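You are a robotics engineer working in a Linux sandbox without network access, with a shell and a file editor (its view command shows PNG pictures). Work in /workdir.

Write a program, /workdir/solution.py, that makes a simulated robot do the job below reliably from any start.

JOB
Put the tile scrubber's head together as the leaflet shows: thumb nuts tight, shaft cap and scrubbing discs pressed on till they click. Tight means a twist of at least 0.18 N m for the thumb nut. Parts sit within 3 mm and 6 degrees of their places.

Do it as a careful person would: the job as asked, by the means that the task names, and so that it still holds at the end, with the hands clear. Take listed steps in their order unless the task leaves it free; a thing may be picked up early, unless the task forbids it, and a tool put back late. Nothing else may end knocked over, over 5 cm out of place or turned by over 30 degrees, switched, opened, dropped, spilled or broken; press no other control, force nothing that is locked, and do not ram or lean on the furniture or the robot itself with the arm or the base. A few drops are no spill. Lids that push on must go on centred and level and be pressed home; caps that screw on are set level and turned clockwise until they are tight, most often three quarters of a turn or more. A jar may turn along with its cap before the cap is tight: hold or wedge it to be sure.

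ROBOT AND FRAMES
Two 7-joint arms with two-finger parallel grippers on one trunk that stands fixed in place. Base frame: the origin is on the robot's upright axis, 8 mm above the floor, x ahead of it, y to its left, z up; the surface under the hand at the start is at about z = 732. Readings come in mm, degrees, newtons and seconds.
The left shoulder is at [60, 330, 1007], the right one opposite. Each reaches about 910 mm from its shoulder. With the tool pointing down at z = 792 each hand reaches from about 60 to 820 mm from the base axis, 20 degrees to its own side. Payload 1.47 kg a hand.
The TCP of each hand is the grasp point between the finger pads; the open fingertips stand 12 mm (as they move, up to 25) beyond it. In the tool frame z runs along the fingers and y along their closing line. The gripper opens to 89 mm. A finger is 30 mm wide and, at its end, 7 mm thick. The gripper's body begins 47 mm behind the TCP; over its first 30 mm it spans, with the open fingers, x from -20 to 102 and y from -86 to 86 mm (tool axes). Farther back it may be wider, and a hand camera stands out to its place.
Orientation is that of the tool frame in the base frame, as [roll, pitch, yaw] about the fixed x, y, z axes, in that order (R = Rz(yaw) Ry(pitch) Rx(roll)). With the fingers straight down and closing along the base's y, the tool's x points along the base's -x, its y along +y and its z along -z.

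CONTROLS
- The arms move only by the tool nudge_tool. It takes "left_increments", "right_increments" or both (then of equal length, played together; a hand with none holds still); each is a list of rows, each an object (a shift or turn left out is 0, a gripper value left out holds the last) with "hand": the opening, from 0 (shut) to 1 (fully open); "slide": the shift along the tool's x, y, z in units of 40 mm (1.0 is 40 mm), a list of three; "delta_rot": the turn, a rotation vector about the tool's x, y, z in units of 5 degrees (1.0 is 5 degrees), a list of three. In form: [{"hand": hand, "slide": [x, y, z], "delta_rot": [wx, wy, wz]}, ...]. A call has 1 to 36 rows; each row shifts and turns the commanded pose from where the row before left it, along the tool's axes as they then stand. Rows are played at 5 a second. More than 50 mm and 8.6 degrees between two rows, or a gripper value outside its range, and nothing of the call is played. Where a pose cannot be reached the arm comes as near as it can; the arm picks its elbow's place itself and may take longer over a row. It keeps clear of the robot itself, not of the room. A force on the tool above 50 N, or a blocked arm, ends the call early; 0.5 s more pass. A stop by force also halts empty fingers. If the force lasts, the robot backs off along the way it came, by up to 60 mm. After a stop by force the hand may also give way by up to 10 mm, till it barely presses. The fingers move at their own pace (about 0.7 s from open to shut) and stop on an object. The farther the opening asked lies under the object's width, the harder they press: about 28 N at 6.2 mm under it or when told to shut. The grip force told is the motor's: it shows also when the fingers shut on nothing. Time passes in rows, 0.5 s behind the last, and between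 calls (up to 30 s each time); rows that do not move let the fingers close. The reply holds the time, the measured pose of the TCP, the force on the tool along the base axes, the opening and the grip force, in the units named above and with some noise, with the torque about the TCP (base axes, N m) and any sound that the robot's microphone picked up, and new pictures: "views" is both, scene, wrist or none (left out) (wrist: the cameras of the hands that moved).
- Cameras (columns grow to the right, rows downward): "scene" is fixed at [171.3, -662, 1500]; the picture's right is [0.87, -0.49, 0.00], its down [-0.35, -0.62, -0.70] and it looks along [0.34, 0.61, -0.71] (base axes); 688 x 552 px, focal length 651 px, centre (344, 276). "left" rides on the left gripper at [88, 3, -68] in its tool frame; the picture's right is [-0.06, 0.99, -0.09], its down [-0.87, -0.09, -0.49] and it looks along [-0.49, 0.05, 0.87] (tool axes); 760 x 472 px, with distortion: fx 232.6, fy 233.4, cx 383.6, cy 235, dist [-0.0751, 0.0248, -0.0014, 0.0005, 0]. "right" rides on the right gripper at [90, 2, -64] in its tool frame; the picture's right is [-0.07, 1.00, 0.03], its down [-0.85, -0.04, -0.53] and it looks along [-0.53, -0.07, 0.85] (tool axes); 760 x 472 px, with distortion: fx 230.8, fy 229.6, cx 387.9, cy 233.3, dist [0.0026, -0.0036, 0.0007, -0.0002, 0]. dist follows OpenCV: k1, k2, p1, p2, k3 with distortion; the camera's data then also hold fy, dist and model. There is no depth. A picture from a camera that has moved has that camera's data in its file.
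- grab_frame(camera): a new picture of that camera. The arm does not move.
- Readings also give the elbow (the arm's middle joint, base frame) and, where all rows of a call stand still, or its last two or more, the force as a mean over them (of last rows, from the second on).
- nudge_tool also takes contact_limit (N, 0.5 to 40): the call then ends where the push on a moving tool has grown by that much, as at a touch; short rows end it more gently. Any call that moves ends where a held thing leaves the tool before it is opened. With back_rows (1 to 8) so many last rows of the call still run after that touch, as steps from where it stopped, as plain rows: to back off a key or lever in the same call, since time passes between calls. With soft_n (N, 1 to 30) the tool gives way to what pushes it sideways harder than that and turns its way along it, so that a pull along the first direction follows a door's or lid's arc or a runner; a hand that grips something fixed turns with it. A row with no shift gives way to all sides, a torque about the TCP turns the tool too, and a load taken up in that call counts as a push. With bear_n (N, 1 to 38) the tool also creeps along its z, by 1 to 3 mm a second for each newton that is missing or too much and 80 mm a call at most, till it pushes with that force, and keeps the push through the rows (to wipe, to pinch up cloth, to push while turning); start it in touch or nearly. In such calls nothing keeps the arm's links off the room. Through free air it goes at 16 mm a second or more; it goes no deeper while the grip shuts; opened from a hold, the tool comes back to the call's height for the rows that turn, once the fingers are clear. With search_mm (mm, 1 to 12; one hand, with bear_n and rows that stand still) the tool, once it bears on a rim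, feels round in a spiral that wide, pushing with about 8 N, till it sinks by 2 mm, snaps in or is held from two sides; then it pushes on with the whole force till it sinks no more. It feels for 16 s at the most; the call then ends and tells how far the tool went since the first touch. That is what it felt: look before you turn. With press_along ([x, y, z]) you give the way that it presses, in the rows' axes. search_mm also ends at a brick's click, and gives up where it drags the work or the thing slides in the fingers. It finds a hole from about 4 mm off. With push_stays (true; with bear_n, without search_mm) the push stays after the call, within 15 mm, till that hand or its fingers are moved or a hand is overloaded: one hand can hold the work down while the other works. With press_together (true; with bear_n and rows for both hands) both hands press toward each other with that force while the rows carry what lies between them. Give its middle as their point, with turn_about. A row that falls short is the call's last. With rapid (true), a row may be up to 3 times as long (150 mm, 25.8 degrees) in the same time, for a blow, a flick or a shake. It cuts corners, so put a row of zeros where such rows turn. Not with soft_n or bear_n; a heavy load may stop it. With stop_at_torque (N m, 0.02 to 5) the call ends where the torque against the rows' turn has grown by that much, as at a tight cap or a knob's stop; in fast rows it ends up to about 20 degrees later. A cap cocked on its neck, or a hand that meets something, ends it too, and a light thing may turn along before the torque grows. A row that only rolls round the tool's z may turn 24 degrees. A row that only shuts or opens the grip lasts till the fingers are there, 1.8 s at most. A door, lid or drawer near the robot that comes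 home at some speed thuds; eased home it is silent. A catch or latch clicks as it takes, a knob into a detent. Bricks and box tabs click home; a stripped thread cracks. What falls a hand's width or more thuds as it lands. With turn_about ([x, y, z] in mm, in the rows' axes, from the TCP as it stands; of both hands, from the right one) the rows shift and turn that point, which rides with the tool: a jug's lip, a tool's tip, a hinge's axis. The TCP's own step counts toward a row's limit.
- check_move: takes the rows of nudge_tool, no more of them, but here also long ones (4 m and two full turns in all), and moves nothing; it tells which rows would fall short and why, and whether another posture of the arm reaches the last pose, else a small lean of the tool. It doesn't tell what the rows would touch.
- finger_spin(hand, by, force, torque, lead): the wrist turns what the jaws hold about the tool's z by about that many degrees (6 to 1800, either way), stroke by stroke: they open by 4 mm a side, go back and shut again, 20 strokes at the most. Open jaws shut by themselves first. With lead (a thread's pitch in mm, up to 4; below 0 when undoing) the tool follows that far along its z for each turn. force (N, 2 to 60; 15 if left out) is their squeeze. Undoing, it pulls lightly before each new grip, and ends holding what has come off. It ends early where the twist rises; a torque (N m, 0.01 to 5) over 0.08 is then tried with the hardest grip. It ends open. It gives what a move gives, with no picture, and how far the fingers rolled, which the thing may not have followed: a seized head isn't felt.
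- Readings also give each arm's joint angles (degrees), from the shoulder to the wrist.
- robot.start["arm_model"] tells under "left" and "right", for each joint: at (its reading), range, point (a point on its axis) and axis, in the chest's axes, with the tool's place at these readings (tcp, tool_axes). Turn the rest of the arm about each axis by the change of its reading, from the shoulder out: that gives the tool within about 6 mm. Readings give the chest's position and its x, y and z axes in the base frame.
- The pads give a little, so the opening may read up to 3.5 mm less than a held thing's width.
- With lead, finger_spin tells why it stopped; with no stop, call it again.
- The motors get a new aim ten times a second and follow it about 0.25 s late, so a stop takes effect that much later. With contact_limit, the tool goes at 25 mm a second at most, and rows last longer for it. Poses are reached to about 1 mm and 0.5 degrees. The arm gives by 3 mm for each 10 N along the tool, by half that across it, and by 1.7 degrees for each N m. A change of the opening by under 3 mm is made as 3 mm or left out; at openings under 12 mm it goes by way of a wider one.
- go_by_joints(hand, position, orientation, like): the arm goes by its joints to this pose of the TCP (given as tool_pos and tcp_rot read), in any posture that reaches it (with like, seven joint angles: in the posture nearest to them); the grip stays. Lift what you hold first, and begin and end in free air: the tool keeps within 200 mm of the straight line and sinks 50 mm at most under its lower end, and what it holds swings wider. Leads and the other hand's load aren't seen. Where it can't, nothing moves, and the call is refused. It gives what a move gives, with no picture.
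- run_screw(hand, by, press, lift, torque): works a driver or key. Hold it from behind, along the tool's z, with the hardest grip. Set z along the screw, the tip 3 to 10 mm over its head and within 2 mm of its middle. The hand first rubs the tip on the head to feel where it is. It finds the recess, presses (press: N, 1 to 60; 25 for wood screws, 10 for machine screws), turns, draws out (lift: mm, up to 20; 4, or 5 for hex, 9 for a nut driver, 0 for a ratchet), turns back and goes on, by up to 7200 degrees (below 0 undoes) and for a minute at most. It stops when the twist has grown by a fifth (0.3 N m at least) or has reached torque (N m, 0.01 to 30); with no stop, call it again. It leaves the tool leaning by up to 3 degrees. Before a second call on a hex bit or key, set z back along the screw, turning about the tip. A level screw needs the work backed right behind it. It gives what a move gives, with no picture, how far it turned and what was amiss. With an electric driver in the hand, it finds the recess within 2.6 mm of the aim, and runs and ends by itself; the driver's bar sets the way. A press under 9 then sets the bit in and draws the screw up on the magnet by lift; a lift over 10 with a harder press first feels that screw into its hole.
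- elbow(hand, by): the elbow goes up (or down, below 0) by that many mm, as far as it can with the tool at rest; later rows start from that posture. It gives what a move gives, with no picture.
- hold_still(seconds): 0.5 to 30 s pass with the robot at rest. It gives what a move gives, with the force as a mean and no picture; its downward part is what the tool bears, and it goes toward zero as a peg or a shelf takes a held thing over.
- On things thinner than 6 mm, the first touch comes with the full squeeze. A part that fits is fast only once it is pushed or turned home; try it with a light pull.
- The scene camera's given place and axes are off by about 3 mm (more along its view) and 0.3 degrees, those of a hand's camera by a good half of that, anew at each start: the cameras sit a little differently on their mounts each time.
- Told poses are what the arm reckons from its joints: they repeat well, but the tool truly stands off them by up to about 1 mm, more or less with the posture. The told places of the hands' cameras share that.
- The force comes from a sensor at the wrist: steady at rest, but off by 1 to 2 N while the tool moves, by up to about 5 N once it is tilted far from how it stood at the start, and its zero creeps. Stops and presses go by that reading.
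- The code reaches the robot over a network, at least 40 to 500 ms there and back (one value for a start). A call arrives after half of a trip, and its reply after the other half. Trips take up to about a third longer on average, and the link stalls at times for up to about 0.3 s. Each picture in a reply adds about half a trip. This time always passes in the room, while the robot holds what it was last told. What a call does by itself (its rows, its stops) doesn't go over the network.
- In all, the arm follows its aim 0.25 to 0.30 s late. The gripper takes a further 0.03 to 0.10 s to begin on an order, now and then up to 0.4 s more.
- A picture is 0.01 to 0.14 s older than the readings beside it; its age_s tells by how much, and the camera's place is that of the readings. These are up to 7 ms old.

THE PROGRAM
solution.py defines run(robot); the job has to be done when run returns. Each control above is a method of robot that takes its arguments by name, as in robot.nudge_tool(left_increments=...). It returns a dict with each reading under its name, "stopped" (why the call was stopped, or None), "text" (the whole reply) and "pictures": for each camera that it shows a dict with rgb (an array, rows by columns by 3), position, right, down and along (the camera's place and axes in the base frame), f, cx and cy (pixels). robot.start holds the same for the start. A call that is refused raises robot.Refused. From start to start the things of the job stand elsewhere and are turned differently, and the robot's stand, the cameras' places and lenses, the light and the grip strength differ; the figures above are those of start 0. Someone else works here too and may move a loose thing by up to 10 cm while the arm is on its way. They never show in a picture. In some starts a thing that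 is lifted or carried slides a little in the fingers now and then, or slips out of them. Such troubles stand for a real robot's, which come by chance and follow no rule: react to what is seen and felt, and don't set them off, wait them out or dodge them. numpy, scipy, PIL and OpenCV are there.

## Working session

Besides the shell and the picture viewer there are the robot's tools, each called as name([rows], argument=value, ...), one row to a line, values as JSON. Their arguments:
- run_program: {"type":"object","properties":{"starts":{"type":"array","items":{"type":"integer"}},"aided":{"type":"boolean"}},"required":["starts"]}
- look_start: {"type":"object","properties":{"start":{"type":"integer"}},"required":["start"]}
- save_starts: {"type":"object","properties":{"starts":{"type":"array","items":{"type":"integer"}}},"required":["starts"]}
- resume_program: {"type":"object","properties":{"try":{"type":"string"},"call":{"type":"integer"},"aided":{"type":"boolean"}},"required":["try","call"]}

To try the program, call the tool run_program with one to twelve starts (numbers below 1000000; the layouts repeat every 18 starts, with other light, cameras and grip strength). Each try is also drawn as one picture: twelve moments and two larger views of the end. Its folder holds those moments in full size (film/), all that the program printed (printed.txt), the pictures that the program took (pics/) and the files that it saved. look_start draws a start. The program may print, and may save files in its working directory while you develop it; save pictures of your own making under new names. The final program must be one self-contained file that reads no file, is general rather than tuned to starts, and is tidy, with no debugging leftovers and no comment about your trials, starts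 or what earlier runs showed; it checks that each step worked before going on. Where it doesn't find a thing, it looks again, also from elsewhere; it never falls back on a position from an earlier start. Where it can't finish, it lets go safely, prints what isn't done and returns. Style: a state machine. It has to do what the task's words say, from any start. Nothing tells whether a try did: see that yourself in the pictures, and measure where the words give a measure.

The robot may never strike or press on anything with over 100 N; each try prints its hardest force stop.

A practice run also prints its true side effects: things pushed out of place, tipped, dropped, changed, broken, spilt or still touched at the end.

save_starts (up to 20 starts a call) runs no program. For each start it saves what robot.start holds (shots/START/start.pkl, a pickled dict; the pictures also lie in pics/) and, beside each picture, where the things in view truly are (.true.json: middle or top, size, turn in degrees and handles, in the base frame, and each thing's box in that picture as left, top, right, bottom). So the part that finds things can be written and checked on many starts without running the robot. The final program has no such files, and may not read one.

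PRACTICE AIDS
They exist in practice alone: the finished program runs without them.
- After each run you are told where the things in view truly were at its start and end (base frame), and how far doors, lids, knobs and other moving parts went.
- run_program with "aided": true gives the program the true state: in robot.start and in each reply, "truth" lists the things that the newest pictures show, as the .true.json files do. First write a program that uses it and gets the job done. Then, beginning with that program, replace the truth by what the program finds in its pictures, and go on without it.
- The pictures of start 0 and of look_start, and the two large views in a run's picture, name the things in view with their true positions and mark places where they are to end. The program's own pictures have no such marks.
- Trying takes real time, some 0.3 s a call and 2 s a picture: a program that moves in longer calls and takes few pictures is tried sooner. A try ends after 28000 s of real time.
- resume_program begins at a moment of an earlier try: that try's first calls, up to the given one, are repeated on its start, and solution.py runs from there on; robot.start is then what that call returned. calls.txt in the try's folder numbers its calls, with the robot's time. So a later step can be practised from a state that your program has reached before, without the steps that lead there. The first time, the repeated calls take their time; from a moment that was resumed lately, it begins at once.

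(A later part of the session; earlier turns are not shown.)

```bash
cd /workdir; cat > dev/base.py <<'E'
import numpy as np, pickle, time
from scipy.spatial.transform import Rotation as Rot
SH={'left':np.array([60.,330,1007]),'right':np.array([60.,-330,1007])}
def rv(v): return Rot.from_rotvec(v,degrees=True).as_matrix()
def wrap(a,p=360.): return (a+p/2)%p-p/2
def tool(heading,lean=(0,0,0)):
    return rv(lean)@rv([0,0,heading])@np.diag([1.,-1,-1])
def pitched(heading,pitch): return tool(heading)@rv([0,pitch,0])
def split(R):
    a=-R[:,2];c=np.cross([0,0,1],a);n=np.linalg.norm(c)
    lean=c/max(n,1e-9)*np.degrees(np.arctan2(n,a[2]))
    x=rv(lean).T@R[:,0]
    return np.degrees(np.arctan2(x[1],x[0])),lean
def az(h,p): d=np.array(p)-SH[h]; return np.degrees(np.arctan2(d[1],d[0]))
class Rig:
    def __init__(s,robot):
        s.robot=robot; s.r=robot.start; s.n=0
    def pos(s,h): return np.array(s.r[h+'_tool_pos'],float)
    def R(s,h): return Rot.from_euler('xyz',s.r[h+'_tcp_rot'],degrees=True).as_matrix()
    def rows(s,h,p,R=None,step=40.,ang=8.,hand=None):
        p0,R0=s.pos(h),s.R(h)
        if R is None: R=R0
        p=np.array(p,float)
        h0,l0=split(R0);h1,l1=split(R)
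        j=s.r[h+'_joint angles'][6]+az(h,p)-az(h,p0)
        d=wrap(h1-h0)
        if abs(d)>3: d=min((d,d-360,d+360),key=lambda d:abs(j-d))
        n=int(max(1,np.ceil(np.linalg.norm(p-p0)/step),np.ceil((abs(d)+np.linalg.norm(l1-l0))/ang)))
        rows=[];Rc=R0
        for i in range(n):
            f=(i+1)/n;Rn=tool(h0+d*f,l0+(l1-l0)*f)
            row={'slide':(Rc.T@(p-p0)/n/40).tolist(),'delta_rot':(Rot.from_matrix(Rc.T@Rn).as_rotvec(degrees=True)/5).tolist()}
            if hand is not None: row['hand']=hand/89.
            rows.append(row);Rc=Rn
        return rows
    def move(s,h,p,R=None,step=40.,ang=8.,hand=None,**kw):
        rows=s.rows(h,p,R,step,ang,hand)
        for i in range(0,len(rows),36):
            s.r=s.robot.nudge_tool(**{h+'_increments':rows[i:i+36]},**kw)
            if s.r['stopped']: break
        return s.r
    def fine(s,h,p,R,n=3,tol=0.25):
        for i in range(n):
            s.move(h,p,R)
            if np.linalg.norm(s.pos(h)-p)<tol: break
    def nudge(s,h,rows,**kw):
        s.r=s.robot.nudge_tool(**{h+'_increments':rows},**kw); return s.r
    def grip(s,h,w): return s.nudge(h,[{'hand':w/89.}])
    def show(s,h,tag='',j=False):
        r=s.r
        extra={k:v for k,v in r.items() if not(k.startswith('left') or k.startswith('right') or k.startswith('chest') or k in('text','pictures','truth','t','arm_model')) and v}
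        extra.update({k:v for k,v in r.items() if k.startswith(h) and 'allow' not in k and k[len(h)+1:] not in('tool_pos','tcp_rot','contact_force','wrist_torque','grip_width','finger_force','joint angles','elbow')})
        print(tag,'t',r['t'],r[h+'_tool_pos'],r[h+'_tcp_rot'],'F',r[h+'_contact_force'],'T',r[h+'_wrist_torque'],'w',r[h+'_grip_width'],r[h+'_finger_force'],extra or '',r[h+'_joint angles'] if j else '')
    def snap(s,cam,name):
        r=s.robot.grab_frame(camera=cam)
        d={'pic':r['pictures'][cam],'cam':cam,'truth':r.get('truth'),'last':{k:v for k,v in s.r.items() if k not in('pictures','truth')}}
        pickle.dump(d,open(name+'.pkl','wb'))
        return r
E
cat dev/base.py > solution.py; cat >> solution.py <<'E'
def run(robot):
    t0=time.time()
    g=Rig(robot)
    def look(h,c,heading,z,name,back=45,pitch=0):
        d=np.array([np.cos(np.radians(heading)),np.sin(np.radians(heading))])
        g.move(h,[*(np.array(c)-back*d),z],pitched(heading,pitch)); g.snap(h,name)
        if g.r['stopped']: g.show(h,name)
    H=(536.6,-6.3)
    g.move('left',[350,400,1000],tool(-60)); g.show('left','',1)
    for k,(hd,pi) in enumerate([(160,0),(100,0),(40,0),(-20,0),(-80,0),(-120,0),(-80,-25),(140,-25)]):
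        look('right',H,hd,850,f'hR{k}',back=20,pitch=pi); g.show('right','',1)
    for i in range(5):
        g.move('right',[500,-200,900],tool(90)); g.show('right','fine')
    for i in range(5):
        g.move('right',[502,-202,890],tool(90)); g.show('right','fine')
    for k,hd in enumerate([150,90,0,-90]):
        look('right',(579,-208),hd,830,f'cover{k}',back=35)
    g.move('right',[350,-400,1000],tool(60))
    for k,(hd,pi) in enumerate([(-170,0),(-110,0),(-50,0),(10,0),(70,0),(120,0),(80,-25),(-140,-25)]):
        look('left',H,hd,850,f'hL{k}',back=20,pitch=pi); g.show('left','',1)
    for nm,c in [('pinion',(395,279)),('bush',(438,323)),('nut',(406,200)),('gear',(623,213)),('disc',(562,326))]:
        g.move('left',[*g.pos('left')[:2],860])
        g.move('left',[*c,860],tool(-150))
        for k,(hd,pi) in enumerate([(-150,0),(-150,-25),(-70,0),(60,0),(130,0),(130,-25)]):
            look('left',c,hd,800,f'{nm}{k}',back=55 if pi==0 else 25,pitch=pi)
    print(time.time()-t0)
E
```

```text
(no output)
```

run_program(starts=[0])

```text
start 0: the program ran to its end; ended at 106 s after 138 calls; force stops 0; side effects: none; picture: runs/005_start0/film.png
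truly, at the start (base frame, mm): brass pinion middle [395.0, 279.0, 755.0], turned 0.0 degrees; gear cover middle [579.0, -208.0, 756.0], turned 81.0 degrees; bronze bush middle [438.0, 323.0, 755.0], turned 176.0 degrees; nylon gear middle [457.0, -240.0, 761.0], turned 87.0 degrees; bronze bush middle [640.0, 296.0, 755.0], turned 140.0 degrees; nylon gear middle [623.0, 213.0, 761.0], turned -133.0 degrees; bronze bush middle [478.0, 348.0, 755.0], turned 34.0 degrees; nylon gear middle [385.0, -131.0, 761.0], turned -179.0 degrees; shaft cap middle [401.0, -198.0, 750.0], turned -70.0 degrees; thumb nut middle [406.0, 200.0, 752.0], turned 73.0 degrees; scrubbing disc middle [562.0, 326.0, 760.0], turned -84.0 degrees; thumb nut middle [522.0, 232.0, 752.0], turned -156.0 degrees; scrubbing disc middle [392.0, -33.0, 760.0], turned -101.0 degrees; thumb nut middle [586.0, 145.0, 752.0], turned 126.0 degrees; scrubbing disc middle [459.0, -390.0, 760.0], turned -154.0 degrees; scrubber housing middle [563.0, -4.0, 780.0], turned -85.0 degrees
truly, at the end (base frame, mm): brass pinion middle [395.0, 279.0, 755.0], turned 0.0 degrees; gear cover middle [579.0, -208.0, 756.0], turned 81.0 degrees; bronze bush middle [438.0, 323.0, 755.0], turned 176.0 degrees; nylon gear middle [457.0, -240.0, 761.0], turned 87.0 degrees; bronze bush middle [640.0, 296.0, 755.0], turned 140.0 degrees; nylon gear middle [623.0, 213.0, 761.0], turned -133.0 degrees; bronze bush middle [478.0, 348.0, 755.0], turned 34.0 degrees; nylon gear middle [385.0, -131.0, 761.0], turned -179.0 degrees; thumb nut middle [406.0, 200.0, 752.0], turned 73.0 degrees; scrubbing disc middle [562.0, 326.0, 760.0], turned -84.0 degrees; thumb nut middle [522.0, 232.0, 752.0], turned -156.0 degrees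; scrubbing disc middle [392.0, -33.0, 760.0], turned -101.0 degrees; scrubbing disc middle [459.0, -390.0, 760.0], turned -154.0 degrees
9.6] F [0.0, 0.1, 0.4] T [-0.01, 0.0, 0.0] w 88.9 0.0  
 t 52.4 [350.9, 377.8, 1022.3] [-179.8, -0.1, -86.8] F [0.4, -0.1, -0.2] T [0.01, 0.05, 0.0] w 88.9 0.1 {'left hand out of reach, approached as far as the arm can': "row 1 (row 1: the arm would meet the robot's body; short by 13.0 mm and 8.0 degrees)"} [-145.4, -111.8, 23.4, 127.3, 59.4, 154.6, 175.3]
 t 53.3 [350.9, 377.8, 1022.3] [-179.8, -0.1, -86.8] F [0.2, 0.0, -0.1] T [0.0, 0.02, 0.0] w 88.9 0.0 {'left hand out of reach, approached as far as the arm can': "row 1 (row 1: the arm would meet the robot's body; short by 37.0 mm and 2.0 degrees)"} [-145.4, -111.8, 23.4, 127.3, 59.4, 154.6, 175.3]
 t 54.2 [350.9, 377.8, 1022.3] [-179.8, -0.1, -86.8] F [0.1, 0.1, -0.2] T [-0.02, 0.01, 0.0] w 88.9 0.1 {'left hand out of reach, approached as far as the arm can': "row 1 (row 1: the arm would meet the robot's body; short by 37.0 mm and 3.0 degrees)"} [-145.4, -111.8, 23.4, 127.3, 59.4, 154.6, 175.3]
 t 55.1 [350.9, 377.8, 1022.3] [-179.8, -0.1, -86.8] F [0.4, 0.1, -0.1] T [-0.02, 0.06, 0.0] w 88.9 0.1 {'left hand out of reach, approached as far as the arm can': "row 1 (row 1: the arm would meet the robot's body; short by 35.0 mm and 7.0 degrees)"} [-145.4, -111.8, 23.4, 127.3, 59.4, 154.6, 175.3]
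 t 56.0 [350.9, 377.8, 1022.3] [-179.8, -0.1, -86.8] F [0.0, 0.1, 0.0] T [-0.01, 0.0, -0.01] w 88.9 0.1 {'left hand out of reach, approached as far as the arm can': "row 1 (row 1: the arm would meet the robot's body; short by 24.0 mm and 8.0 degrees)"} [-145.4, -111.8, 23.4, 127.3, 59.4, 154.6, 175.3]
 t 56.9 [350.9, 377.8, 1022.3] [-179.8, -0.1, -86.8] F [0.4, 0.1, -0.1] T [-0.02, 0.05, 0.0] w 88.9 0.1 {'left hand out of reach, approached as far as the arm can': "row 1 (row 1: the arm would meet the robot's body; short by 18.0 mm and 8.0 degrees)"} [-145.4, -111.8, 23.4, 127.3, 59.4, 154.6, 175.3]
 t 57.8 [350.9, 377.8, 1022.3] [-179.8, -0.1, -86.8] F [0.3, 0.1, -0.3] T [-0.02, 0.05, -0.01] w 88.9 0.0 {'left hand out of reach, approached as far as the arm can': "row 1 (row 1: the arm would meet the robot's body; short by 20.0 mm and 7.0 degrees)"} [-145.4, -111.8, 23.4, 127.3, 59.4, 154.6, 175.3]
 t 59.5 [350.9, 377.8, 1022.3] [-179.8, -0.1, -86.8] F [0.3, 0.0, -0.1] T [-0.01, 0.05, -0.01] w 88.9 0.0 {'left hand out of reach, approached as far as the arm can': "row 1 (row 1: the arm would meet the robot's body; short by 11.0 mm and 7.0 degrees)"} [-145.4, -111.8, 23.4, 127.3, 59.4, 154.6, 175.3]
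95.59769582748413
```

```bash
cd /workdir; cut -c1-330 runs/005_start0/printed.txt | head -22; python3 -c "
import pickle
for s in range(18):
    st=pickle.load(open(f'shots/{s}/start.pkl','rb')); print(s,st['left_joint angles'],st['right_joint angles'])
"
```

```text
 t 3.2 [350.9, 378.2, 1022.1] [-179.9, -0.1, -86.7] F [-0.6, 0.1, -0.1] T [-0.02, -0.09, 0.0] w 88.9 0.1 {'left hand out of reach, approached as far as the arm can': "row 13 (row 13: the arm would meet the robot's body; short by 10.0 mm and 8.0 degrees)"} [-145.6, -111.9, 23.3, 127.3, 59.4, 154.7, 175.2]
 t 5.4 [556.5, -13.1, 850.8] [179.9, -0.1, 160.0] F [0.8, -0.4, 0.7] T [0.05, 0.08, -0.01] w 88.9 0.1  [36.7, 29.7, -5.0, 96.3, 3.3, 54.1, -129.6]
 t 7.7 [538.2, -25.6, 849.4] [179.8, -0.1, 100.1] F [0.2, 0.1, 0.0] T [0.0, 0.04, 0.0] w 88.9 0.1  [46.6, 26.5, -16.1, 102.8, 9.1, 51.8, -73.6]
 t 10.0 [521.6, -19.6, 850.2] [-179.9, 0.2, 39.9] F [-0.1, 0.0, -0.1] T [0.0, 0.0, 0.01] w 88.9 0.0  [57.2, 26.4, -26.4, 104.9, 14.5, 52.2, -15.7]
 t 12.4 [518.2, 0.5, 849.5] [179.9, 0.1, -20.3] F [-0.2, -0.1, -0.1] T [0.01, -0.02, 0.0] w 88.9 0.1  [67.4, 30.7, -36.8, 102.3, 22.0, 54.5, 41.7]
 t 14.7 [532.9, 13.9, 850.5] [-179.8, 0.1, -79.7] F [0.3, -0.1, 0.0] T [0.01, 0.04, 0.0] w 88.9 0.1  [73.4, 38.1, -46.4, 96.5, 31.4, 59.0, 96.2]
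 t 16.6 [546.6, 11.0, 850.2] [180.0, -0.1, -120.1] F [0.0, 0.0, -0.1] T [-0.01, 0.01, 0.0] w 88.9 0.0  [75.7, 43.8, -53.2, 92.9, 38.3, 63.3, 132.3]
 t 19.1 [532.6, 12.9, 849.4] [-179.8, 24.9, -79.8] F [-0.6, -0.1, 0.1] T [0.0, -0.06, -0.04] w 88.9 0.0  [61.1, 30.5, -37.3, 105.5, 54.1, 54.5, 73.9]
 t 26.6 [552.5, -18.0, 849.8] [-180.0, 24.8, 140.2] F [0.1, 0.8, 0.2] T [-0.1, 0.04, -0.03] w 88.9 0.0  [61.6, 28.8, -25.0, 105.1, -18.0, 45.2, -88.0]
fine t 29.3 [499.4, -200.6, 901.2] [-180.0, 0.0, 89.8] F [-0.1, 0.4, -0.2] T [-0.05, -0.02, 0.0] w 88.9 0.1  
fine t 30.1 [499.8, -199.6, 900.2] [-179.9, 0.2, 89.9] F [0.0, 0.1, -0.2] T [-0.02, -0.01, 0.01] w 88.9 0.1  
fine t 30.9 [499.8, -199.6, 900.3] [180.0, 0.1, 89.9] F [-0.1, 0.1, 0.0] T [-0.02, -0.02, 0.0] w 88.9 0.0  
fine t 31.6 [500.8, -200.3, 899.3] [179.8, -0.3, 90.4] F [-0.2, 0.0, 0.1] T [0.0, -0.03, 0.01] w 88.9 0.1  
fine t 32.4 [499.8, -199.7, 900.4] [180.0, 0.2, 89.9] F [-0.2, 0.2, -0.1] T [-0.04, -0.04, 0.0] w 88.9 0.2  
fine t 33.2 [501.9, -202.4, 889.9] [-179.9, 0.1, 89.9] F [0.1, 0.3, 0.1] T [-0.04, 0.01, 0.0] w 88.9 0.1  
fine t 34.0 [502.1, -202.3, 889.7] [180.0, 0.1, 89.9] F [0.1, 0.0, 0.0] T [0.0, 0.01, 0.01] w 88.9 0.0  
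fine t 34.8 [502.2, -201.8, 890.0] [179.9, -0.1, 90.2] F [-0.3, 0.2, 0.2] T [-0.03, -0.03, 0.0] w 88.9 0.1  
fine t 35.6 [502.3, -201.8, 889.9] [179.9, -0.1, 90.2] F [-0.1, 0.1, 0.0] T [-0.02, -0.01, 0.0] w 88.9 0.1  
fine t 36.4 [500.8, -202.1, 889.8] [179.9, -0.1, 89.6] F [0.0, 0.1, 0.4] T [-0.01, 0.0, 0.0] w 88.9 0.0  
 t 52.4 [350.9, 377.8, 1022.3] [-179.8, -0.1, -86.8] F [0.4, -0.1, -0.2] T [0.01, 0.05, 0.0] w 88.9 0.1 {'left hand out of reach, approached as far as the arm can': "row 1 (row 1: the arm would meet the robot's body; short by 13.0 mm and 8.0 degrees)"} [-145.4, -111.8, 23.4, 127.3, 59.4, 154.6, 175.3]
 t 53.3 [350.9, 377.8, 1022.3] [-179.8, -0.1, -86.8] F [0.2, 0.0, -0.1] T [0.0, 0.02, 0.0] w 88.9 0.0 {'left hand out of reach, approached as far as the arm can': "row 1 (row 1: the arm would meet the robot's body; short by 37.0 mm and 2.0 degrees)"} [-145.4, -111.8, 23.4, 127.3, 59.4, 154.6, 175.3]
 t 54.2 [350.9, 377.8, 1022.3] [-179.8, -0.1, -86.8] F [0.1, 0.1, -0.2] T [-0.02, 0.01, 0.0] w 88.9 0.1 {'left hand out of reach, approached as far as the arm can': "row 1 (row 1: the arm would meet the robot's body; short by 37.0 mm and 3.0 degrees)"} [-145.4, -111.8, 23.4, 127.3, 59.4, 154.6, 175.3]
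0 [-59.0, -51.4, 37.1, 123.9, 28.6, 99.8, 151.6] [42.3, -12.6, -3.5, 112.3, -0.7, 80.3, -140.9]
1 [-98.2, -18.0, 31.5, 122.7, 9.7, 73.0, 109.2] [27.5, 8.3, 12.9, 91.0, -1.9, 80.9, -139.4]
2 [-61.5, -34.8, 30.3, 120.7, 16.8, 90.3, 144.2] [23.9, 17.9, 16.2, 81.9, -5.0, 80.9, -139.8]
3 [37.4, -25.7, -16.6, 117.1, -7.2, 87.7, -157.3] [26.5, -2.9, 5.1, 110.0, 0.3, 72.9, -148.5]
4 [31.0, -20.9, -9.9, 122.6, -3.6, 78.0, -157.6] [27.4, -3.2, 3.8, 113.0, 0.2, 70.3, -148.9]
5 [63.7, -27.0, -24.4, 115.7, -10.8, 89.2, -138.1] [66.1, -21.7, -38.5, 126.0, -14.1, 72.0, -146.1]
6 [72.7, -34.9, -56.2, 119.4, -28.7, 82.8, -154.1] [29.2, 6.0, 9.1, 94.1, -1.0, 79.9, -141.5]
7 [-81.5, -26.8, 50.2, 126.0, 21.2, 73.1, 139.0] [4.5, 17.2, 29.6, 85.2, -8.5, 79.8, -145.6]
8 [93.7, -48.8, -64.3, 115.7, -42.8, 90.5, -140.7] [49.5, -16.2, -11.2, 111.0, -3.2, 84.9, -141.1]
9 [-36.2, -24.0, 21.0, 116.7, 8.4, 85.9, 162.6] [35.9, -8.3, 4.8, 109.6, 0.7, 78.7, -139.6]
10 [72.8, -23.5, -42.5, 121.2, -16.0, 77.2, -143.6] [65.8, -22.8, -37.5, 123.0, -14.1, 75.8, -146.0]
11 [39.5, -36.2, -21.5, 126.8, -12.7, 87.5, -157.7] [28.7, -1.0, 4.2, 109.8, 0.0, 71.2, -147.1]
12 [87.4, -56.0, -57.9, 125.2, -44.8, 92.1, -136.5] [37.4, -7.1, -7.9, 110.6, -1.0, 76.4, -150.2]
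13 [-64.5, -22.0, 31.8, 125.1, 11.6, 74.2, 142.1] [32.1, 10.0, 9.3, 91.1, -1.6, 79.1, -138.4]
14 [46.7, -32.4, -25.8, 128.8, -13.6, 81.1, -153.4] [48.0, -9.2, -18.8, 114.5, -3.1, 74.3, -149.7]
15 [29.8, -25.9, -11.4, 116.4, -5.0, 89.1, -160.4] [43.0, -14.3, -5.1, 108.6, -1.3, 85.6, -141.8]
16 [36.5, -10.5, 2.5, 104.9, 0.4, 85.6, -141.1] [60.6, -47.5, -32.8, 124.8, -23.7, 97.1, -146.0]
17 [70.6, -28.2, -53.0, 123.6, -22.9, 75.3, -152.7] [47.7, -15.5, -9.6, 109.8, -2.5, 85.5, -141.3]
```

```bash
cd /workdir; sed -i "s/j=s.r\[h+'_joint angles'\]\[6\]+az/j=s.r[h+'_joint angles'][6]*(1 if h=='right' else -1)+az/" dev/base.py
cat dev/base.py > solution.py; cat >> solution.py <<'E'
def run(robot):
    t0=time.time()
    g=Rig(robot)
    def look(h,c,heading,z,name,back=45,pitch=0):
        d=np.array([np.cos(np.radians(heading)),np.sin(np.radians(heading))])
        g.move(h,[*(np.array(c)-back*d),z],pitched(heading,pitch)); g.snap(h,name)
        if g.r['stopped']: g.show(h,name)
    H=(536.6,-6.3)
    g.move('right',[350,-400,1000],tool(60))
    g.r=robot.go_by_joints(hand='left',position=[400,330,1000],orientation=[180,0,-90],like=[0,-20,0,120,0,80,-90]); g.show('left','',1)
    for k,(hd,pi) in enumerate([(-170,0),(-110,0),(-50,0),(10,0),(70,0),(120,0),(80,-25),(-140,-25)]):
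        look('left',H,hd,850,f'hL{k}',back=20,pitch=pi); g.show('left','',1)
    for nm,c in [('pinion',(395,279)),('bush',(438,323)),('nut',(406,200)),('gear',(623,213)),('disc',(562,326))]:
        g.move('left',[*g.pos('left')[:2],860])
        g.move('left',[*c,860],tool(-150))
        for k,(hd,pi) in enumerate([(-150,0),(-150,-25),(-70,0),(60,0),(130,0),(130,-25)]):
            look('left',c,hd,800,f'{nm}{k}',back=55 if pi==0 else 25,pitch=pi)
    g.move('left',[400,330,1000],tool(-90))
    for w in (89,70,56,40,26,22,18,14,0):
        g.grip('left',w); g.show('left'); g.snap('left',f'w{w}')
    print(time.time()-t0)
E
```

```text
(no output)
```

run_program(starts=[0])

```text
start 0: the program ran to its end; ended at 161 s after 109 calls; force stops 0; side effects: none; picture: runs/006_start0/film.png
truly, at the start (base frame, mm): brass pinion middle [395.0, 279.0, 755.0], turned 0.0 degrees; gear cover middle [579.0, -208.0, 756.0], turned 81.0 degrees; bronze bush middle [438.0, 323.0, 755.0], turned 176.0 degrees; nylon gear middle [457.0, -240.0, 761.0], turned 87.0 degrees; bronze bush middle [640.0, 296.0, 755.0], turned 140.0 degrees; nylon gear middle [623.0, 213.0, 761.0], turned -133.0 degrees; bronze bush middle [478.0, 348.0, 755.0], turned 34.0 degrees; nylon gear middle [385.0, -131.0, 761.0], turned -179.0 degrees; shaft cap middle [401.0, -198.0, 750.0], turned -70.0 degrees; thumb nut middle [406.0, 200.0, 752.0], turned 73.0 degrees; scrubbing disc middle [562.0, 326.0, 760.0], turned -84.0 degrees; thumb nut middle [522.0, 232.0, 752.0], turned -156.0 degrees; scrubbing disc middle [392.0, -33.0, 760.0], turned -101.0 degrees; thumb nut middle [586.0, 145.0, 752.0], turned 126.0 degrees; scrubbing disc middle [459.0, -390.0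, 760.0], turned -154.0 degrees; scrubber housing middle [563.0, -4.0, 780.0], turned -85.0 degrees
truly, at the end (base frame, mm): brass pinion middle [395.0, 279.0, 755.0], turned 0.0 degrees; gear cover middle [579.0, -208.0, 756.0], turned 81.0 degrees; bronze bush middle [438.0, 323.0, 755.0], turned 176.0 degrees; nylon gear middle [457.0, -240.0, 761.0], turned 87.0 degrees; bronze bush middle [640.0, 296.0, 755.0], turned 140.0 degrees; nylon gear middle [623.0, 213.0, 761.0], turned -133.0 degrees; bronze bush middle [478.0, 348.0, 755.0], turned 34.0 degrees; thumb nut middle [406.0, 200.0, 752.0], turned 73.0 degrees; scrubbing disc middle [544.0, 366.0, 760.0], turned -137.0 degrees; thumb nut middle [522.0, 232.0, 752.0], turned -156.0 degrees; thumb nut middle [586.0, 145.0, 752.0], turned 126.0 degrees; scrubbing disc middle [459.0, -390.0, 760.0], turned -154.0 degrees; tile scrubber board middle [521.0, -8.0, 755.0], turned -85.0 degrees
, -3.7, 849.3] [179.9, -0.2, -169.9] F [0.2, 0.1, 0.0] T [-0.03, 0.01, -0.01] w 88.9 0.0  [29.4, 31.7, 5.5, 93.4, -3.5, 55.4, -133.9]
 t 14.1 [542.9, 12.5, 850.0] [-179.8, -0.2, -109.9] F [-0.2, 0.1, -0.3] T [0.01, -0.02, 0.0] w 88.9 0.1  [38.1, 27.6, -5.6, 99.9, 3.5, 52.5, -78.9]
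 t 16.4 [524.6, 9.4, 850.6] [-180.0, -0.1, -49.8] F [0.1, 0.2, -0.3] T [-0.02, 0.01, 0.0] w 88.9 0.0  [49.3, 26.0, -16.7, 103.4, 9.3, 51.8, -21.4]
 t 18.7 [516.7, -9.8, 849.6] [-179.8, 0.0, 9.8] F [0.3, 0.2, 0.0] T [-0.03, 0.05, 0.0] w 88.9 0.0  [58.2, 28.4, -24.9, 101.6, 14.4, 53.2, 37.1]
 t 21.0 [529.6, -25.0, 850.2] [-179.9, 0.1, 70.2] F [0.0, -0.3, -0.1] T [0.03, 0.0, -0.01] w 88.9 0.0  [66.1, 34.8, -35.6, 95.7, 23.4, 57.2, 92.7]
 t 23.2 [546.7, -23.6, 850.2] [179.8, -0.1, 119.7] F [0.2, 0.0, 0.0] T [0.01, 0.03, -0.01] w 88.9 0.1  [70.4, 40.8, -44.5, 91.2, 31.4, 61.1, 137.0]
 t 25.7 [532.3, -26.4, 850.0] [-179.8, 25.1, 80.0] F [0.1, 0.0, -0.2] T [0.02, 0.01, 0.0] w 88.9 0.1  [54.2, 29.1, -27.7, 104.3, 49.4, 51.7, 77.9]
 t 33.2 [551.8, 6.8, 849.8] [179.9, 25.0, -139.9] F [-0.1, 0.2, 0.0] T [-0.04, 0.0, -0.02] w 88.9 0.1  [54.0, 28.7, -15.3, 102.7, -23.8, 47.9, -83.3]
 t 152.5 [400.0, 329.4, 1000.9] [179.9, 0.1, -90.1] F [-0.2, 0.4, 0.0] T [-0.05, -0.04, 0.0] w 88.9 0.1 {'left_mean force': [-0.07, 0.3, 0.06]} 
 t 153.6 [400.0, 329.4, 1000.9] [179.9, 0.1, -90.1] F [-0.1, 0.4, 0.0] T [-0.05, -0.02, -0.01] w 70.0 0.1 {'left_mean force': [-0.06, 0.32, 0.07]} 
 t 154.7 [400.0, 329.4, 1000.9] [179.9, 0.1, -90.1] F [-0.1, 0.3, 0.1] T [-0.04, -0.02, 0.0] w 56.0 0.2 {'left_mean force': [-0.07, 0.32, 0.09]} 
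 t 155.8 [400.0, 329.4, 1000.9] [179.9, 0.1, -90.1] F [-0.2, 0.3, 0.0] T [-0.06, -0.04, 0.0] w 39.9 0.0 {'left_mean force': [-0.09, 0.29, 0.08]} 
 t 156.9 [400.0, 329.4, 1000.9] [179.9, 0.1, -90.1] F [-0.2, 0.3, -0.1] T [-0.05, -0.03, 0.0] w 25.9 0.1 {'left_mean force': [-0.13, 0.31, 0.08]} 
 t 157.8 [400.0, 329.4, 1000.9] [179.9, 0.1, -90.1] F [0.0, 0.3, -0.1] T [-0.05, 0.01, -0.01] w 22.0 0.0 {'left_mean force': [-0.1, 0.33, 0.11]} 
 t 158.9 [400.0, 329.4, 1000.9] [179.9, 0.1, -90.1] F [0.0, 0.4, 0.0] T [-0.07, 0.01, -0.01] w 17.8 0.0 {'left_mean force': [-0.12, 0.32, 0.13]} 
 t 160.0 [400.0, 329.4, 1000.9] [179.9, 0.1, -90.1] F [-0.2, 0.3, 0.2] T [-0.04, -0.03, 0.0] w 14.0 0.0 {'left_mean force': [-0.12, 0.32, 0.11]} 
 t 161.1 [400.0, 329.4, 1000.9] [179.9, 0.1, -90.1] F [-0.2, 0.2, 0.0] T [-0.04, -0.03, -0.01] w 0.0 22.8 {'left_mean force': [-0.1, 0.33, 0.1]} 
132.17551374435425
```

```bash
cd /workdir; cat > dev/viz.py <<'E'
import numpy as np, cv2, pickle, json
from PIL import Image
def load(f):
    if f.endswith('.pkl'): return pickle.load(open(f,'rb'))['pic']
    d=json.load(open(f[:-4]+'.json')); d={k:(np.array(v) if isinstance(v,list) else v) for k,v in d.items()}
    d['rgb']=np.array(Image.open(f).convert('RGB')); return d
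def proj(p,X):
    R=np.array([p['right'],p['down'],p['along']]);c=(np.asarray(X,float)-p['position'])@R.T
    x,y=c[...,0]/c[...,2],c[...,1]/c[...,2];k1,k2,p1,p2,k3=p.get('dist',np.zeros(5));r=x*x+y*y;g=1+r*(k1+r*(k2+r*k3))
    return np.stack([p['f']*(x*g+2*p1*x*y+p2*(r+2*x*x))+p['cx'],p.get('fy',p['f'])*(y*g+p1*(r+2*y*y)+2*p2*x*y)+p['cy']],-1)
def crop(p,c,half,n=300,gain=1.0):
    c=np.array(c,float);a=c-p['position'];a/=np.linalg.norm(a)
    u=np.cross(p['down'],a);u/=np.linalg.norm(u);v=np.cross(a,u)
    t=np.linspace(half,-half,n);X=c+t[None,:,None]*u+t[:,None,None]*v
    uv=proj(p,X).astype(np.float32)
    return np.clip(cv2.remap(p['rgb'],uv[...,0],uv[...,1],cv2.INTER_CUBIC)*gain,0,255).astype(np.uint8)
def grid(ims,cols,out='m.png'):
    h=max(i.shape[0] for i in ims);w=max(i.shape[1] for i in ims)
    W=np.zeros((h*((len(ims)+cols-1)//cols),w*cols,3),np.uint8)
    for k,i in enumerate(ims):
        if i.ndim==2: i=np.dstack([i]*3)
        W[h*(k//cols):h*(k//cols)+i.shape[0],w*(k%cols):w*(k%cols)+i.shape[1]]=i
    Image.fromarray(W).save(out)
E
python3 - <<'E'
import sys;sys.path.insert(0,'dev')
from viz import *
ims=[]
for nm,c,h in [('pinion',(395,279,755),25),('bush',(438,323,755),20),('nut',(406,200,752),20),('gear',(623,213,761),38),('disc',(544,366,760),42)]:
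    for k in (0,1,2,3,5): ims.append(crop(load(f'runs/006_start0/{nm}{k}.pkl'),c,h,260,1.3))
grid(ims,5)
E
```

```text
(no output)
```

View /workdir/m.png

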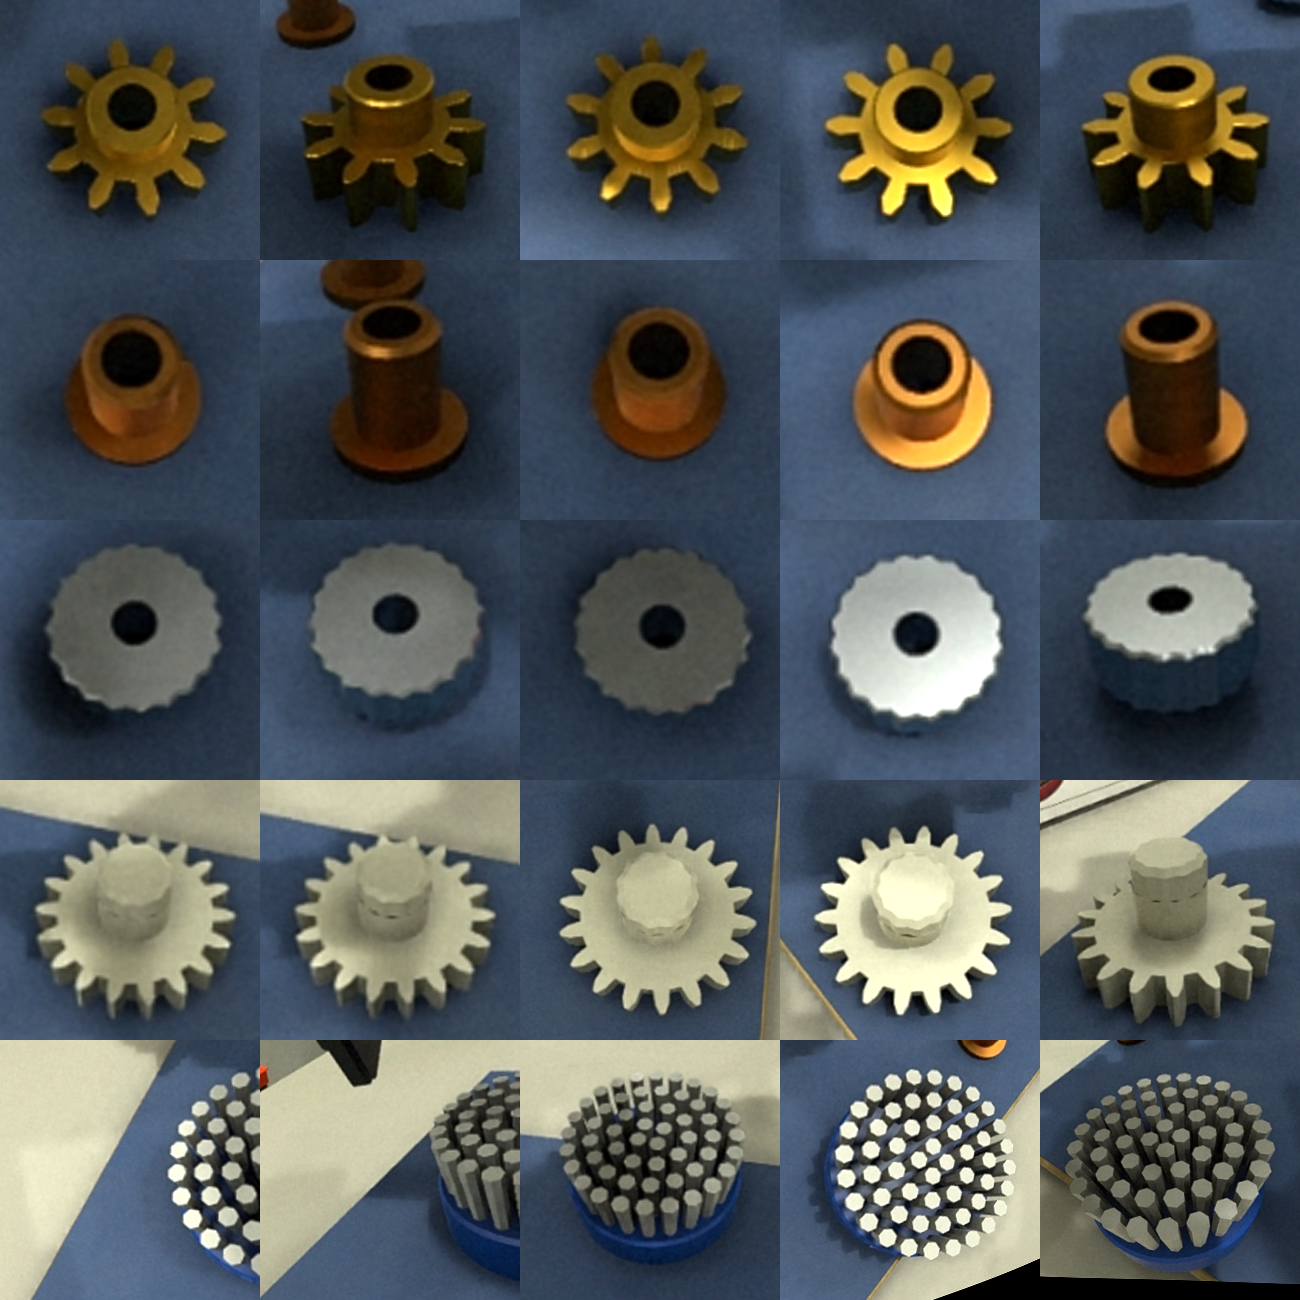

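```bash
cd /workdir; python3 - <<'E'
import sys;sys.path.insert(0,'dev')
from viz import *
ims=[crop(load(f'runs/006_start0/hL{k}.pkl'),(536.6,-6.3,795),100,560,1.3) for k in (0,2,4,6,7)]
ims.append(crop(load(f'runs/006_start0/hL7.pkl'),(536.6,-6.3,795),40,560,1.3))
grid(ims,3)
E
cat dev/base.py > solution.py; cat >> solution.py <<'E'
def run(robot):
    t0=time.time()
    g=Rig(robot)
    T=robot.start['truth']
    g.move('right',[420,-200,1000],tool(90))
    g.r=robot.go_by_joints(hand='left',position=[400,330,1000],orientation=[180,0,-90],like=[0,-20,0,120,0,80,-90])
    # right camera looks along +y
    Rr=pitched(-90,-50)
    g.move('right',[450,-20,960],tool(-90)); g.move('right',[450,20,930],Rr); g.show('right','',1)
    h='left'
    for nm,c,z,w in [('pinion',(395,279),775,40),('bush',(478,348),775,36),('nut',(406,200),770,45),('gear',(623,213),785,45),('disc',(562,326),765,75)]:
        g.move(h,[*c,900],tool(90),hand=w); r=g.snap(h,nm+'_a')
        t=min((t for t in r['truth'] if nm in t['name']),key=lambda t:np.linalg.norm(np.array(t['centre'][:2])-c)); c=t['centre'][:2]
        g.move(h,[*c,z+25],tool(90)); g.move(h,[*c,z],tool(90),contact_limit=5); g.show(h,nm)
        g.grip(h,0); g.show(h,'grip'); g.snap(h,nm+'_g')
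        g.move(h,[*c,900],tool(90)); g.snap(h,nm+'_h')
        g.move(h,[450,150,1030],pitched(90,-60)); g.move(h,[450,85,1030],pitched(90,-80)); g.show(h,'show',1); g.snap('right',nm+'_u')
        g.move(h,[450,85,1040],pitched(90,-50)); g.snap('right',nm+'_v')
        g.move(h,[450,200,1000],tool(90))
        g.move(h,[*c,900],tool(90));g.move(h,[*c,z+10],tool(90));g.move(h,[*c,z-5],tool(90),contact_limit=4); g.show(h,'down')
        g.grip(h,w); g.move(h,[*c,900],tool(90))
    for w in (89,70,56,40,26,14,4):
        g.move(h,[480,150,790],tool(90),hand=w); g.move(h,[480,150,750],tool(90),step=1.2,contact_limit=2); g.show(h,'tip')
    print(time.time()-t0)
E
```

```text
(no output)
```

View /workdir/m.png

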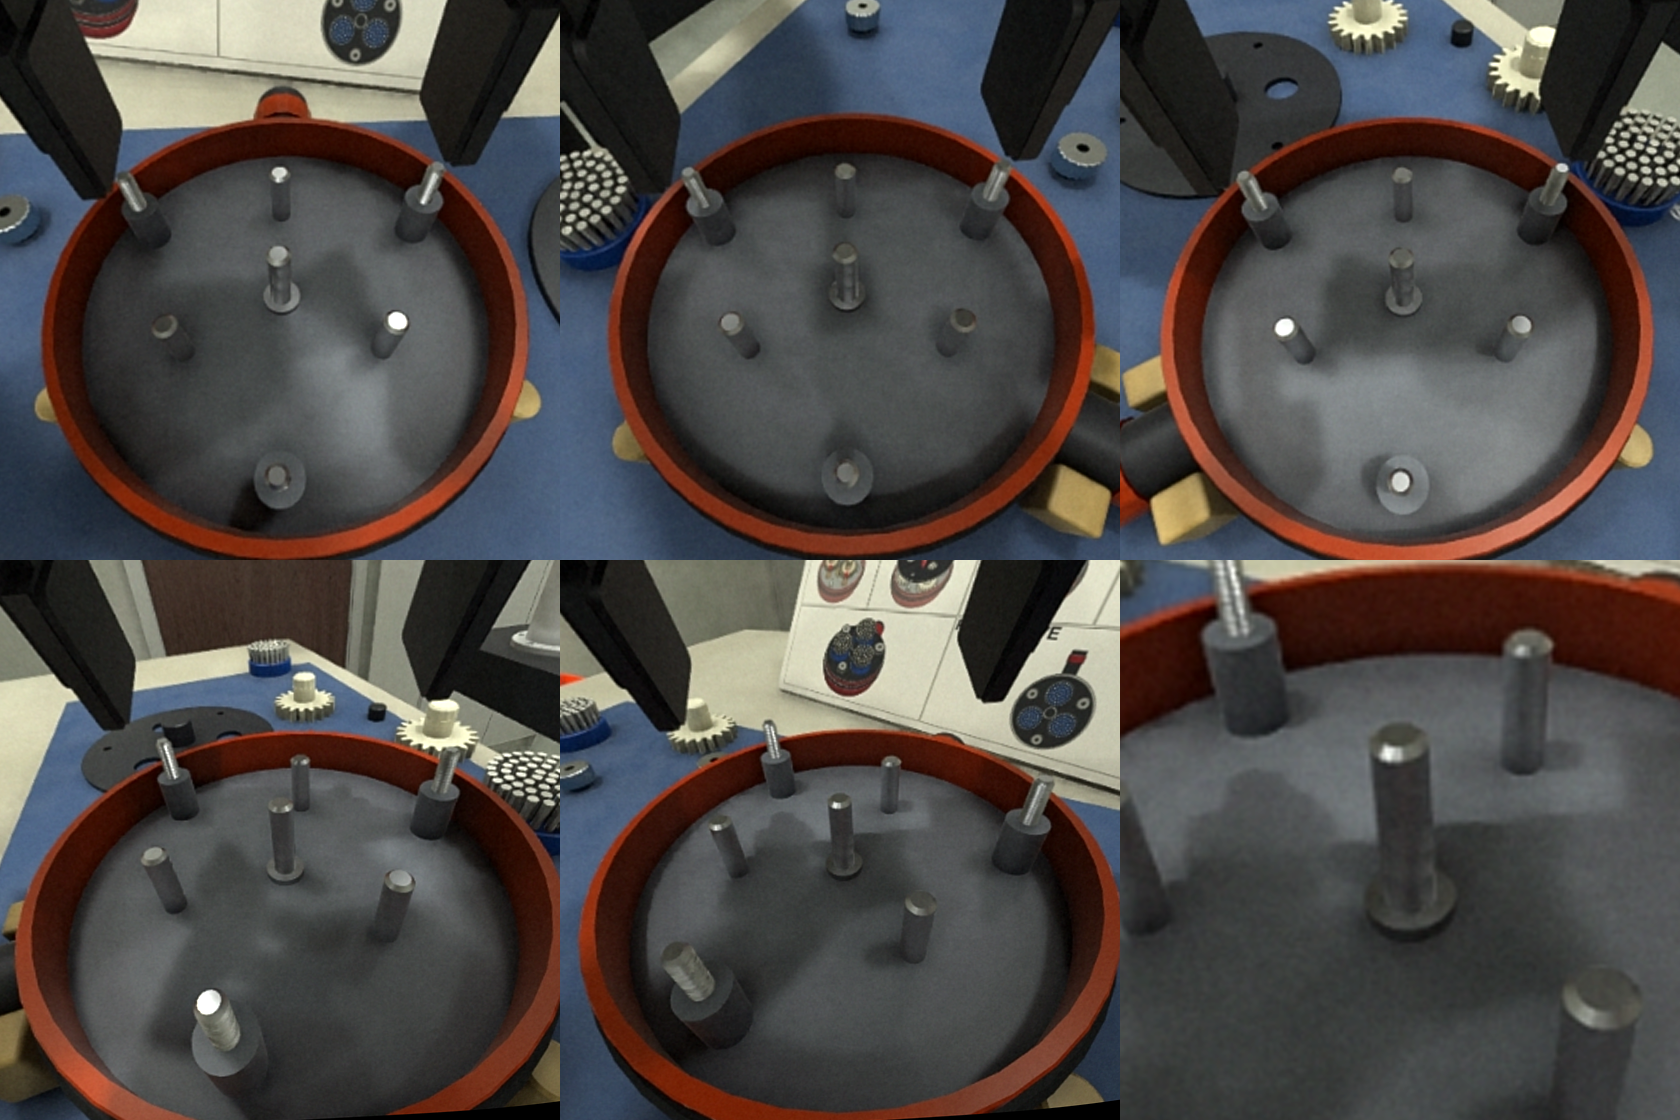

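run_program(starts=[0], aided=true)

```text
start 0: the program ran to its end; ended at 170 s after 113 calls; force stops 0; side effects: scrubber board is still touched; picture: runs/007_start0/film.png
truly, at the start (base frame, mm): brass pinion middle [395.0, 279.0, 755.0], turned 0.0 degrees; gear cover middle [579.0, -208.0, 756.0], turned 81.0 degrees; bronze bush middle [438.0, 323.0, 755.0], turned 176.0 degrees; nylon gear middle [457.0, -240.0, 761.0], turned 87.0 degrees; bronze bush middle [640.0, 296.0, 755.0], turned 140.0 degrees; nylon gear middle [623.0, 213.0, 761.0], turned -133.0 degrees; bronze bush middle [478.0, 348.0, 755.0], turned 34.0 degrees; nylon gear middle [385.0, -131.0, 761.0], turned -179.0 degrees; shaft cap middle [401.0, -198.0, 750.0], turned -70.0 degrees; thumb nut middle [406.0, 200.0, 752.0], turned 73.0 degrees; scrubbing disc middle [562.0, 326.0, 760.0], turned -84.0 degrees; thumb nut middle [522.0, 232.0, 752.0], turned -156.0 degrees; scrubbing disc middle [392.0, -33.0, 760.0], turned -101.0 degrees; thumb nut middle [586.0, 145.0, 752.0], turned 126.0 degrees; scrubbing disc middle [459.0, -390.0, 760.0], turned -154.0 degrees; scrubber housing middle [563.0, -4.0, 780.0], turned -85.0 degrees
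truly, at the end (base frame, mm): brass pinion middle [395.0, 278.0, 755.0], turned 0.0 degrees; gear cover middle [579.0, -208.0, 755.0], turned 81.0 degrees; bronze bush middle [438.0, 323.0, 755.0], turned 176.0 degrees; nylon gear middle [457.0, -240.0, 761.0], turned 87.0 degrees; bronze bush middle [640.0, 296.0, 755.0], turned 140.0 degrees; nylon gear middle [622.0, 213.0, 761.0], turned -133.0 degrees; bronze bush middle [478.0, 348.0, 755.0], turned 32.0 degrees; nylon gear middle [385.0, -131.0, 761.0], turned -179.0 degrees; shaft cap middle [401.0, -198.0, 750.0], turned -70.0 degrees; thumb nut middle [406.0, 200.0, 752.0], turned 74.0 degrees; scrubbing disc middle [562.0, 325.0, 759.0], turned -80.0 degrees; thumb nut middle [522.0, 232.0, 752.0], turned -156.0 degrees; scrubbing disc middle [392.0, -33.0, 759.0], turned -101.0 degrees; thumb nut middle [586.0, 145.0, 752.0], turned 126.0 degrees; scrubbing disc middle [459.0, -390.0, 759.0], turned -154.0 degrees; tile scrubber board middle [521.0, -8.0, 754.0], turned -85.0 degrees
ed pose now lies on the row's line, as far along as the tool got", 'stopped in row 25 (left hand)': "the force on the tool changed by as much as was asked; the commanded pose now lies on the row's line, as far along as the tool got"} 
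tip t 146.7 [480.1, 150.4, 765.5] [180.0, -0.1, 90.3] F [0.2, 0.5, 0.8] T [-0.02, 0.01, -0.01] w 56.0 0.5 {'stopped': "stopped in row 22 (left hand): the force on the tool changed by as much as was asked; the commanded pose now lies on the row's line, as far along as the tool got", 'stopped in row 22 (left hand)': "the force on the tool changed by as much as was asked; the commanded pose now lies on the row's line, as far along as the tool got"} 
tip t 152.5 [480.5, 149.2, 767.7] [180.0, 0.0, 89.8] F [0.2, 0.3, 1.0] T [-0.03, 0.0, 0.0] w 39.9 0.0 {'stopped': "stopped in row 22 (left hand): the force on the tool changed by as much as was asked; the commanded pose now lies on the row's line, as far along as the tool got", 'stopped in row 22 (left hand)': "the force on the tool changed by as much as was asked; the commanded pose now lies on the row's line, as far along as the tool got"} 
tip t 158.6 [479.6, 150.2, 768.7] [-180.0, 0.0, 89.8] F [-1.0, 0.6, 0.5] T [0.01, -0.08, 0.0] w 25.5 0.1 {'stopped': "stopped in row 21 (left hand): the force on the tool changed by as much as was asked; the commanded pose now lies on the row's line, as far along as the tool got", 'stopped in row 21 (left hand)': "the force on the tool changed by as much as was asked; the commanded pose now lies on the row's line, as far along as the tool got"} 
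tip t 164.6 [480.6, 149.8, 768.6] [180.0, 0.0, 90.2] F [-0.2, 0.2, 1.7] T [-0.01, -0.01, 0.0] w 13.6 0.1 {'stopped': "stopped in row 21 (left hand): the force on the tool changed by as much as was asked; the commanded pose now lies on the row's line, as far along as the tool got", 'stopped in row 21 (left hand)': "the force on the tool changed by as much as was asked; the commanded pose now lies on the row's line, as far along as the tool got"} 
tip t 170.2 [479.3, 150.2, 768.1] [180.0, 0.0, 89.7] F [-0.3, 0.5, 0.6] T [-0.07, 0.0, -0.01] w 3.1 0.0 {'stopped': "stopped in row 21 (left hand): the force on the tool changed by as much as was asked; the commanded pose now lies on the row's line, as far along as the tool got", 'stopped in row 21 (left hand)': "the force on the tool changed by as much as was asked; the commanded pose now lies on the row's line, as far along as the tool got"} 
272.0475845336914
```

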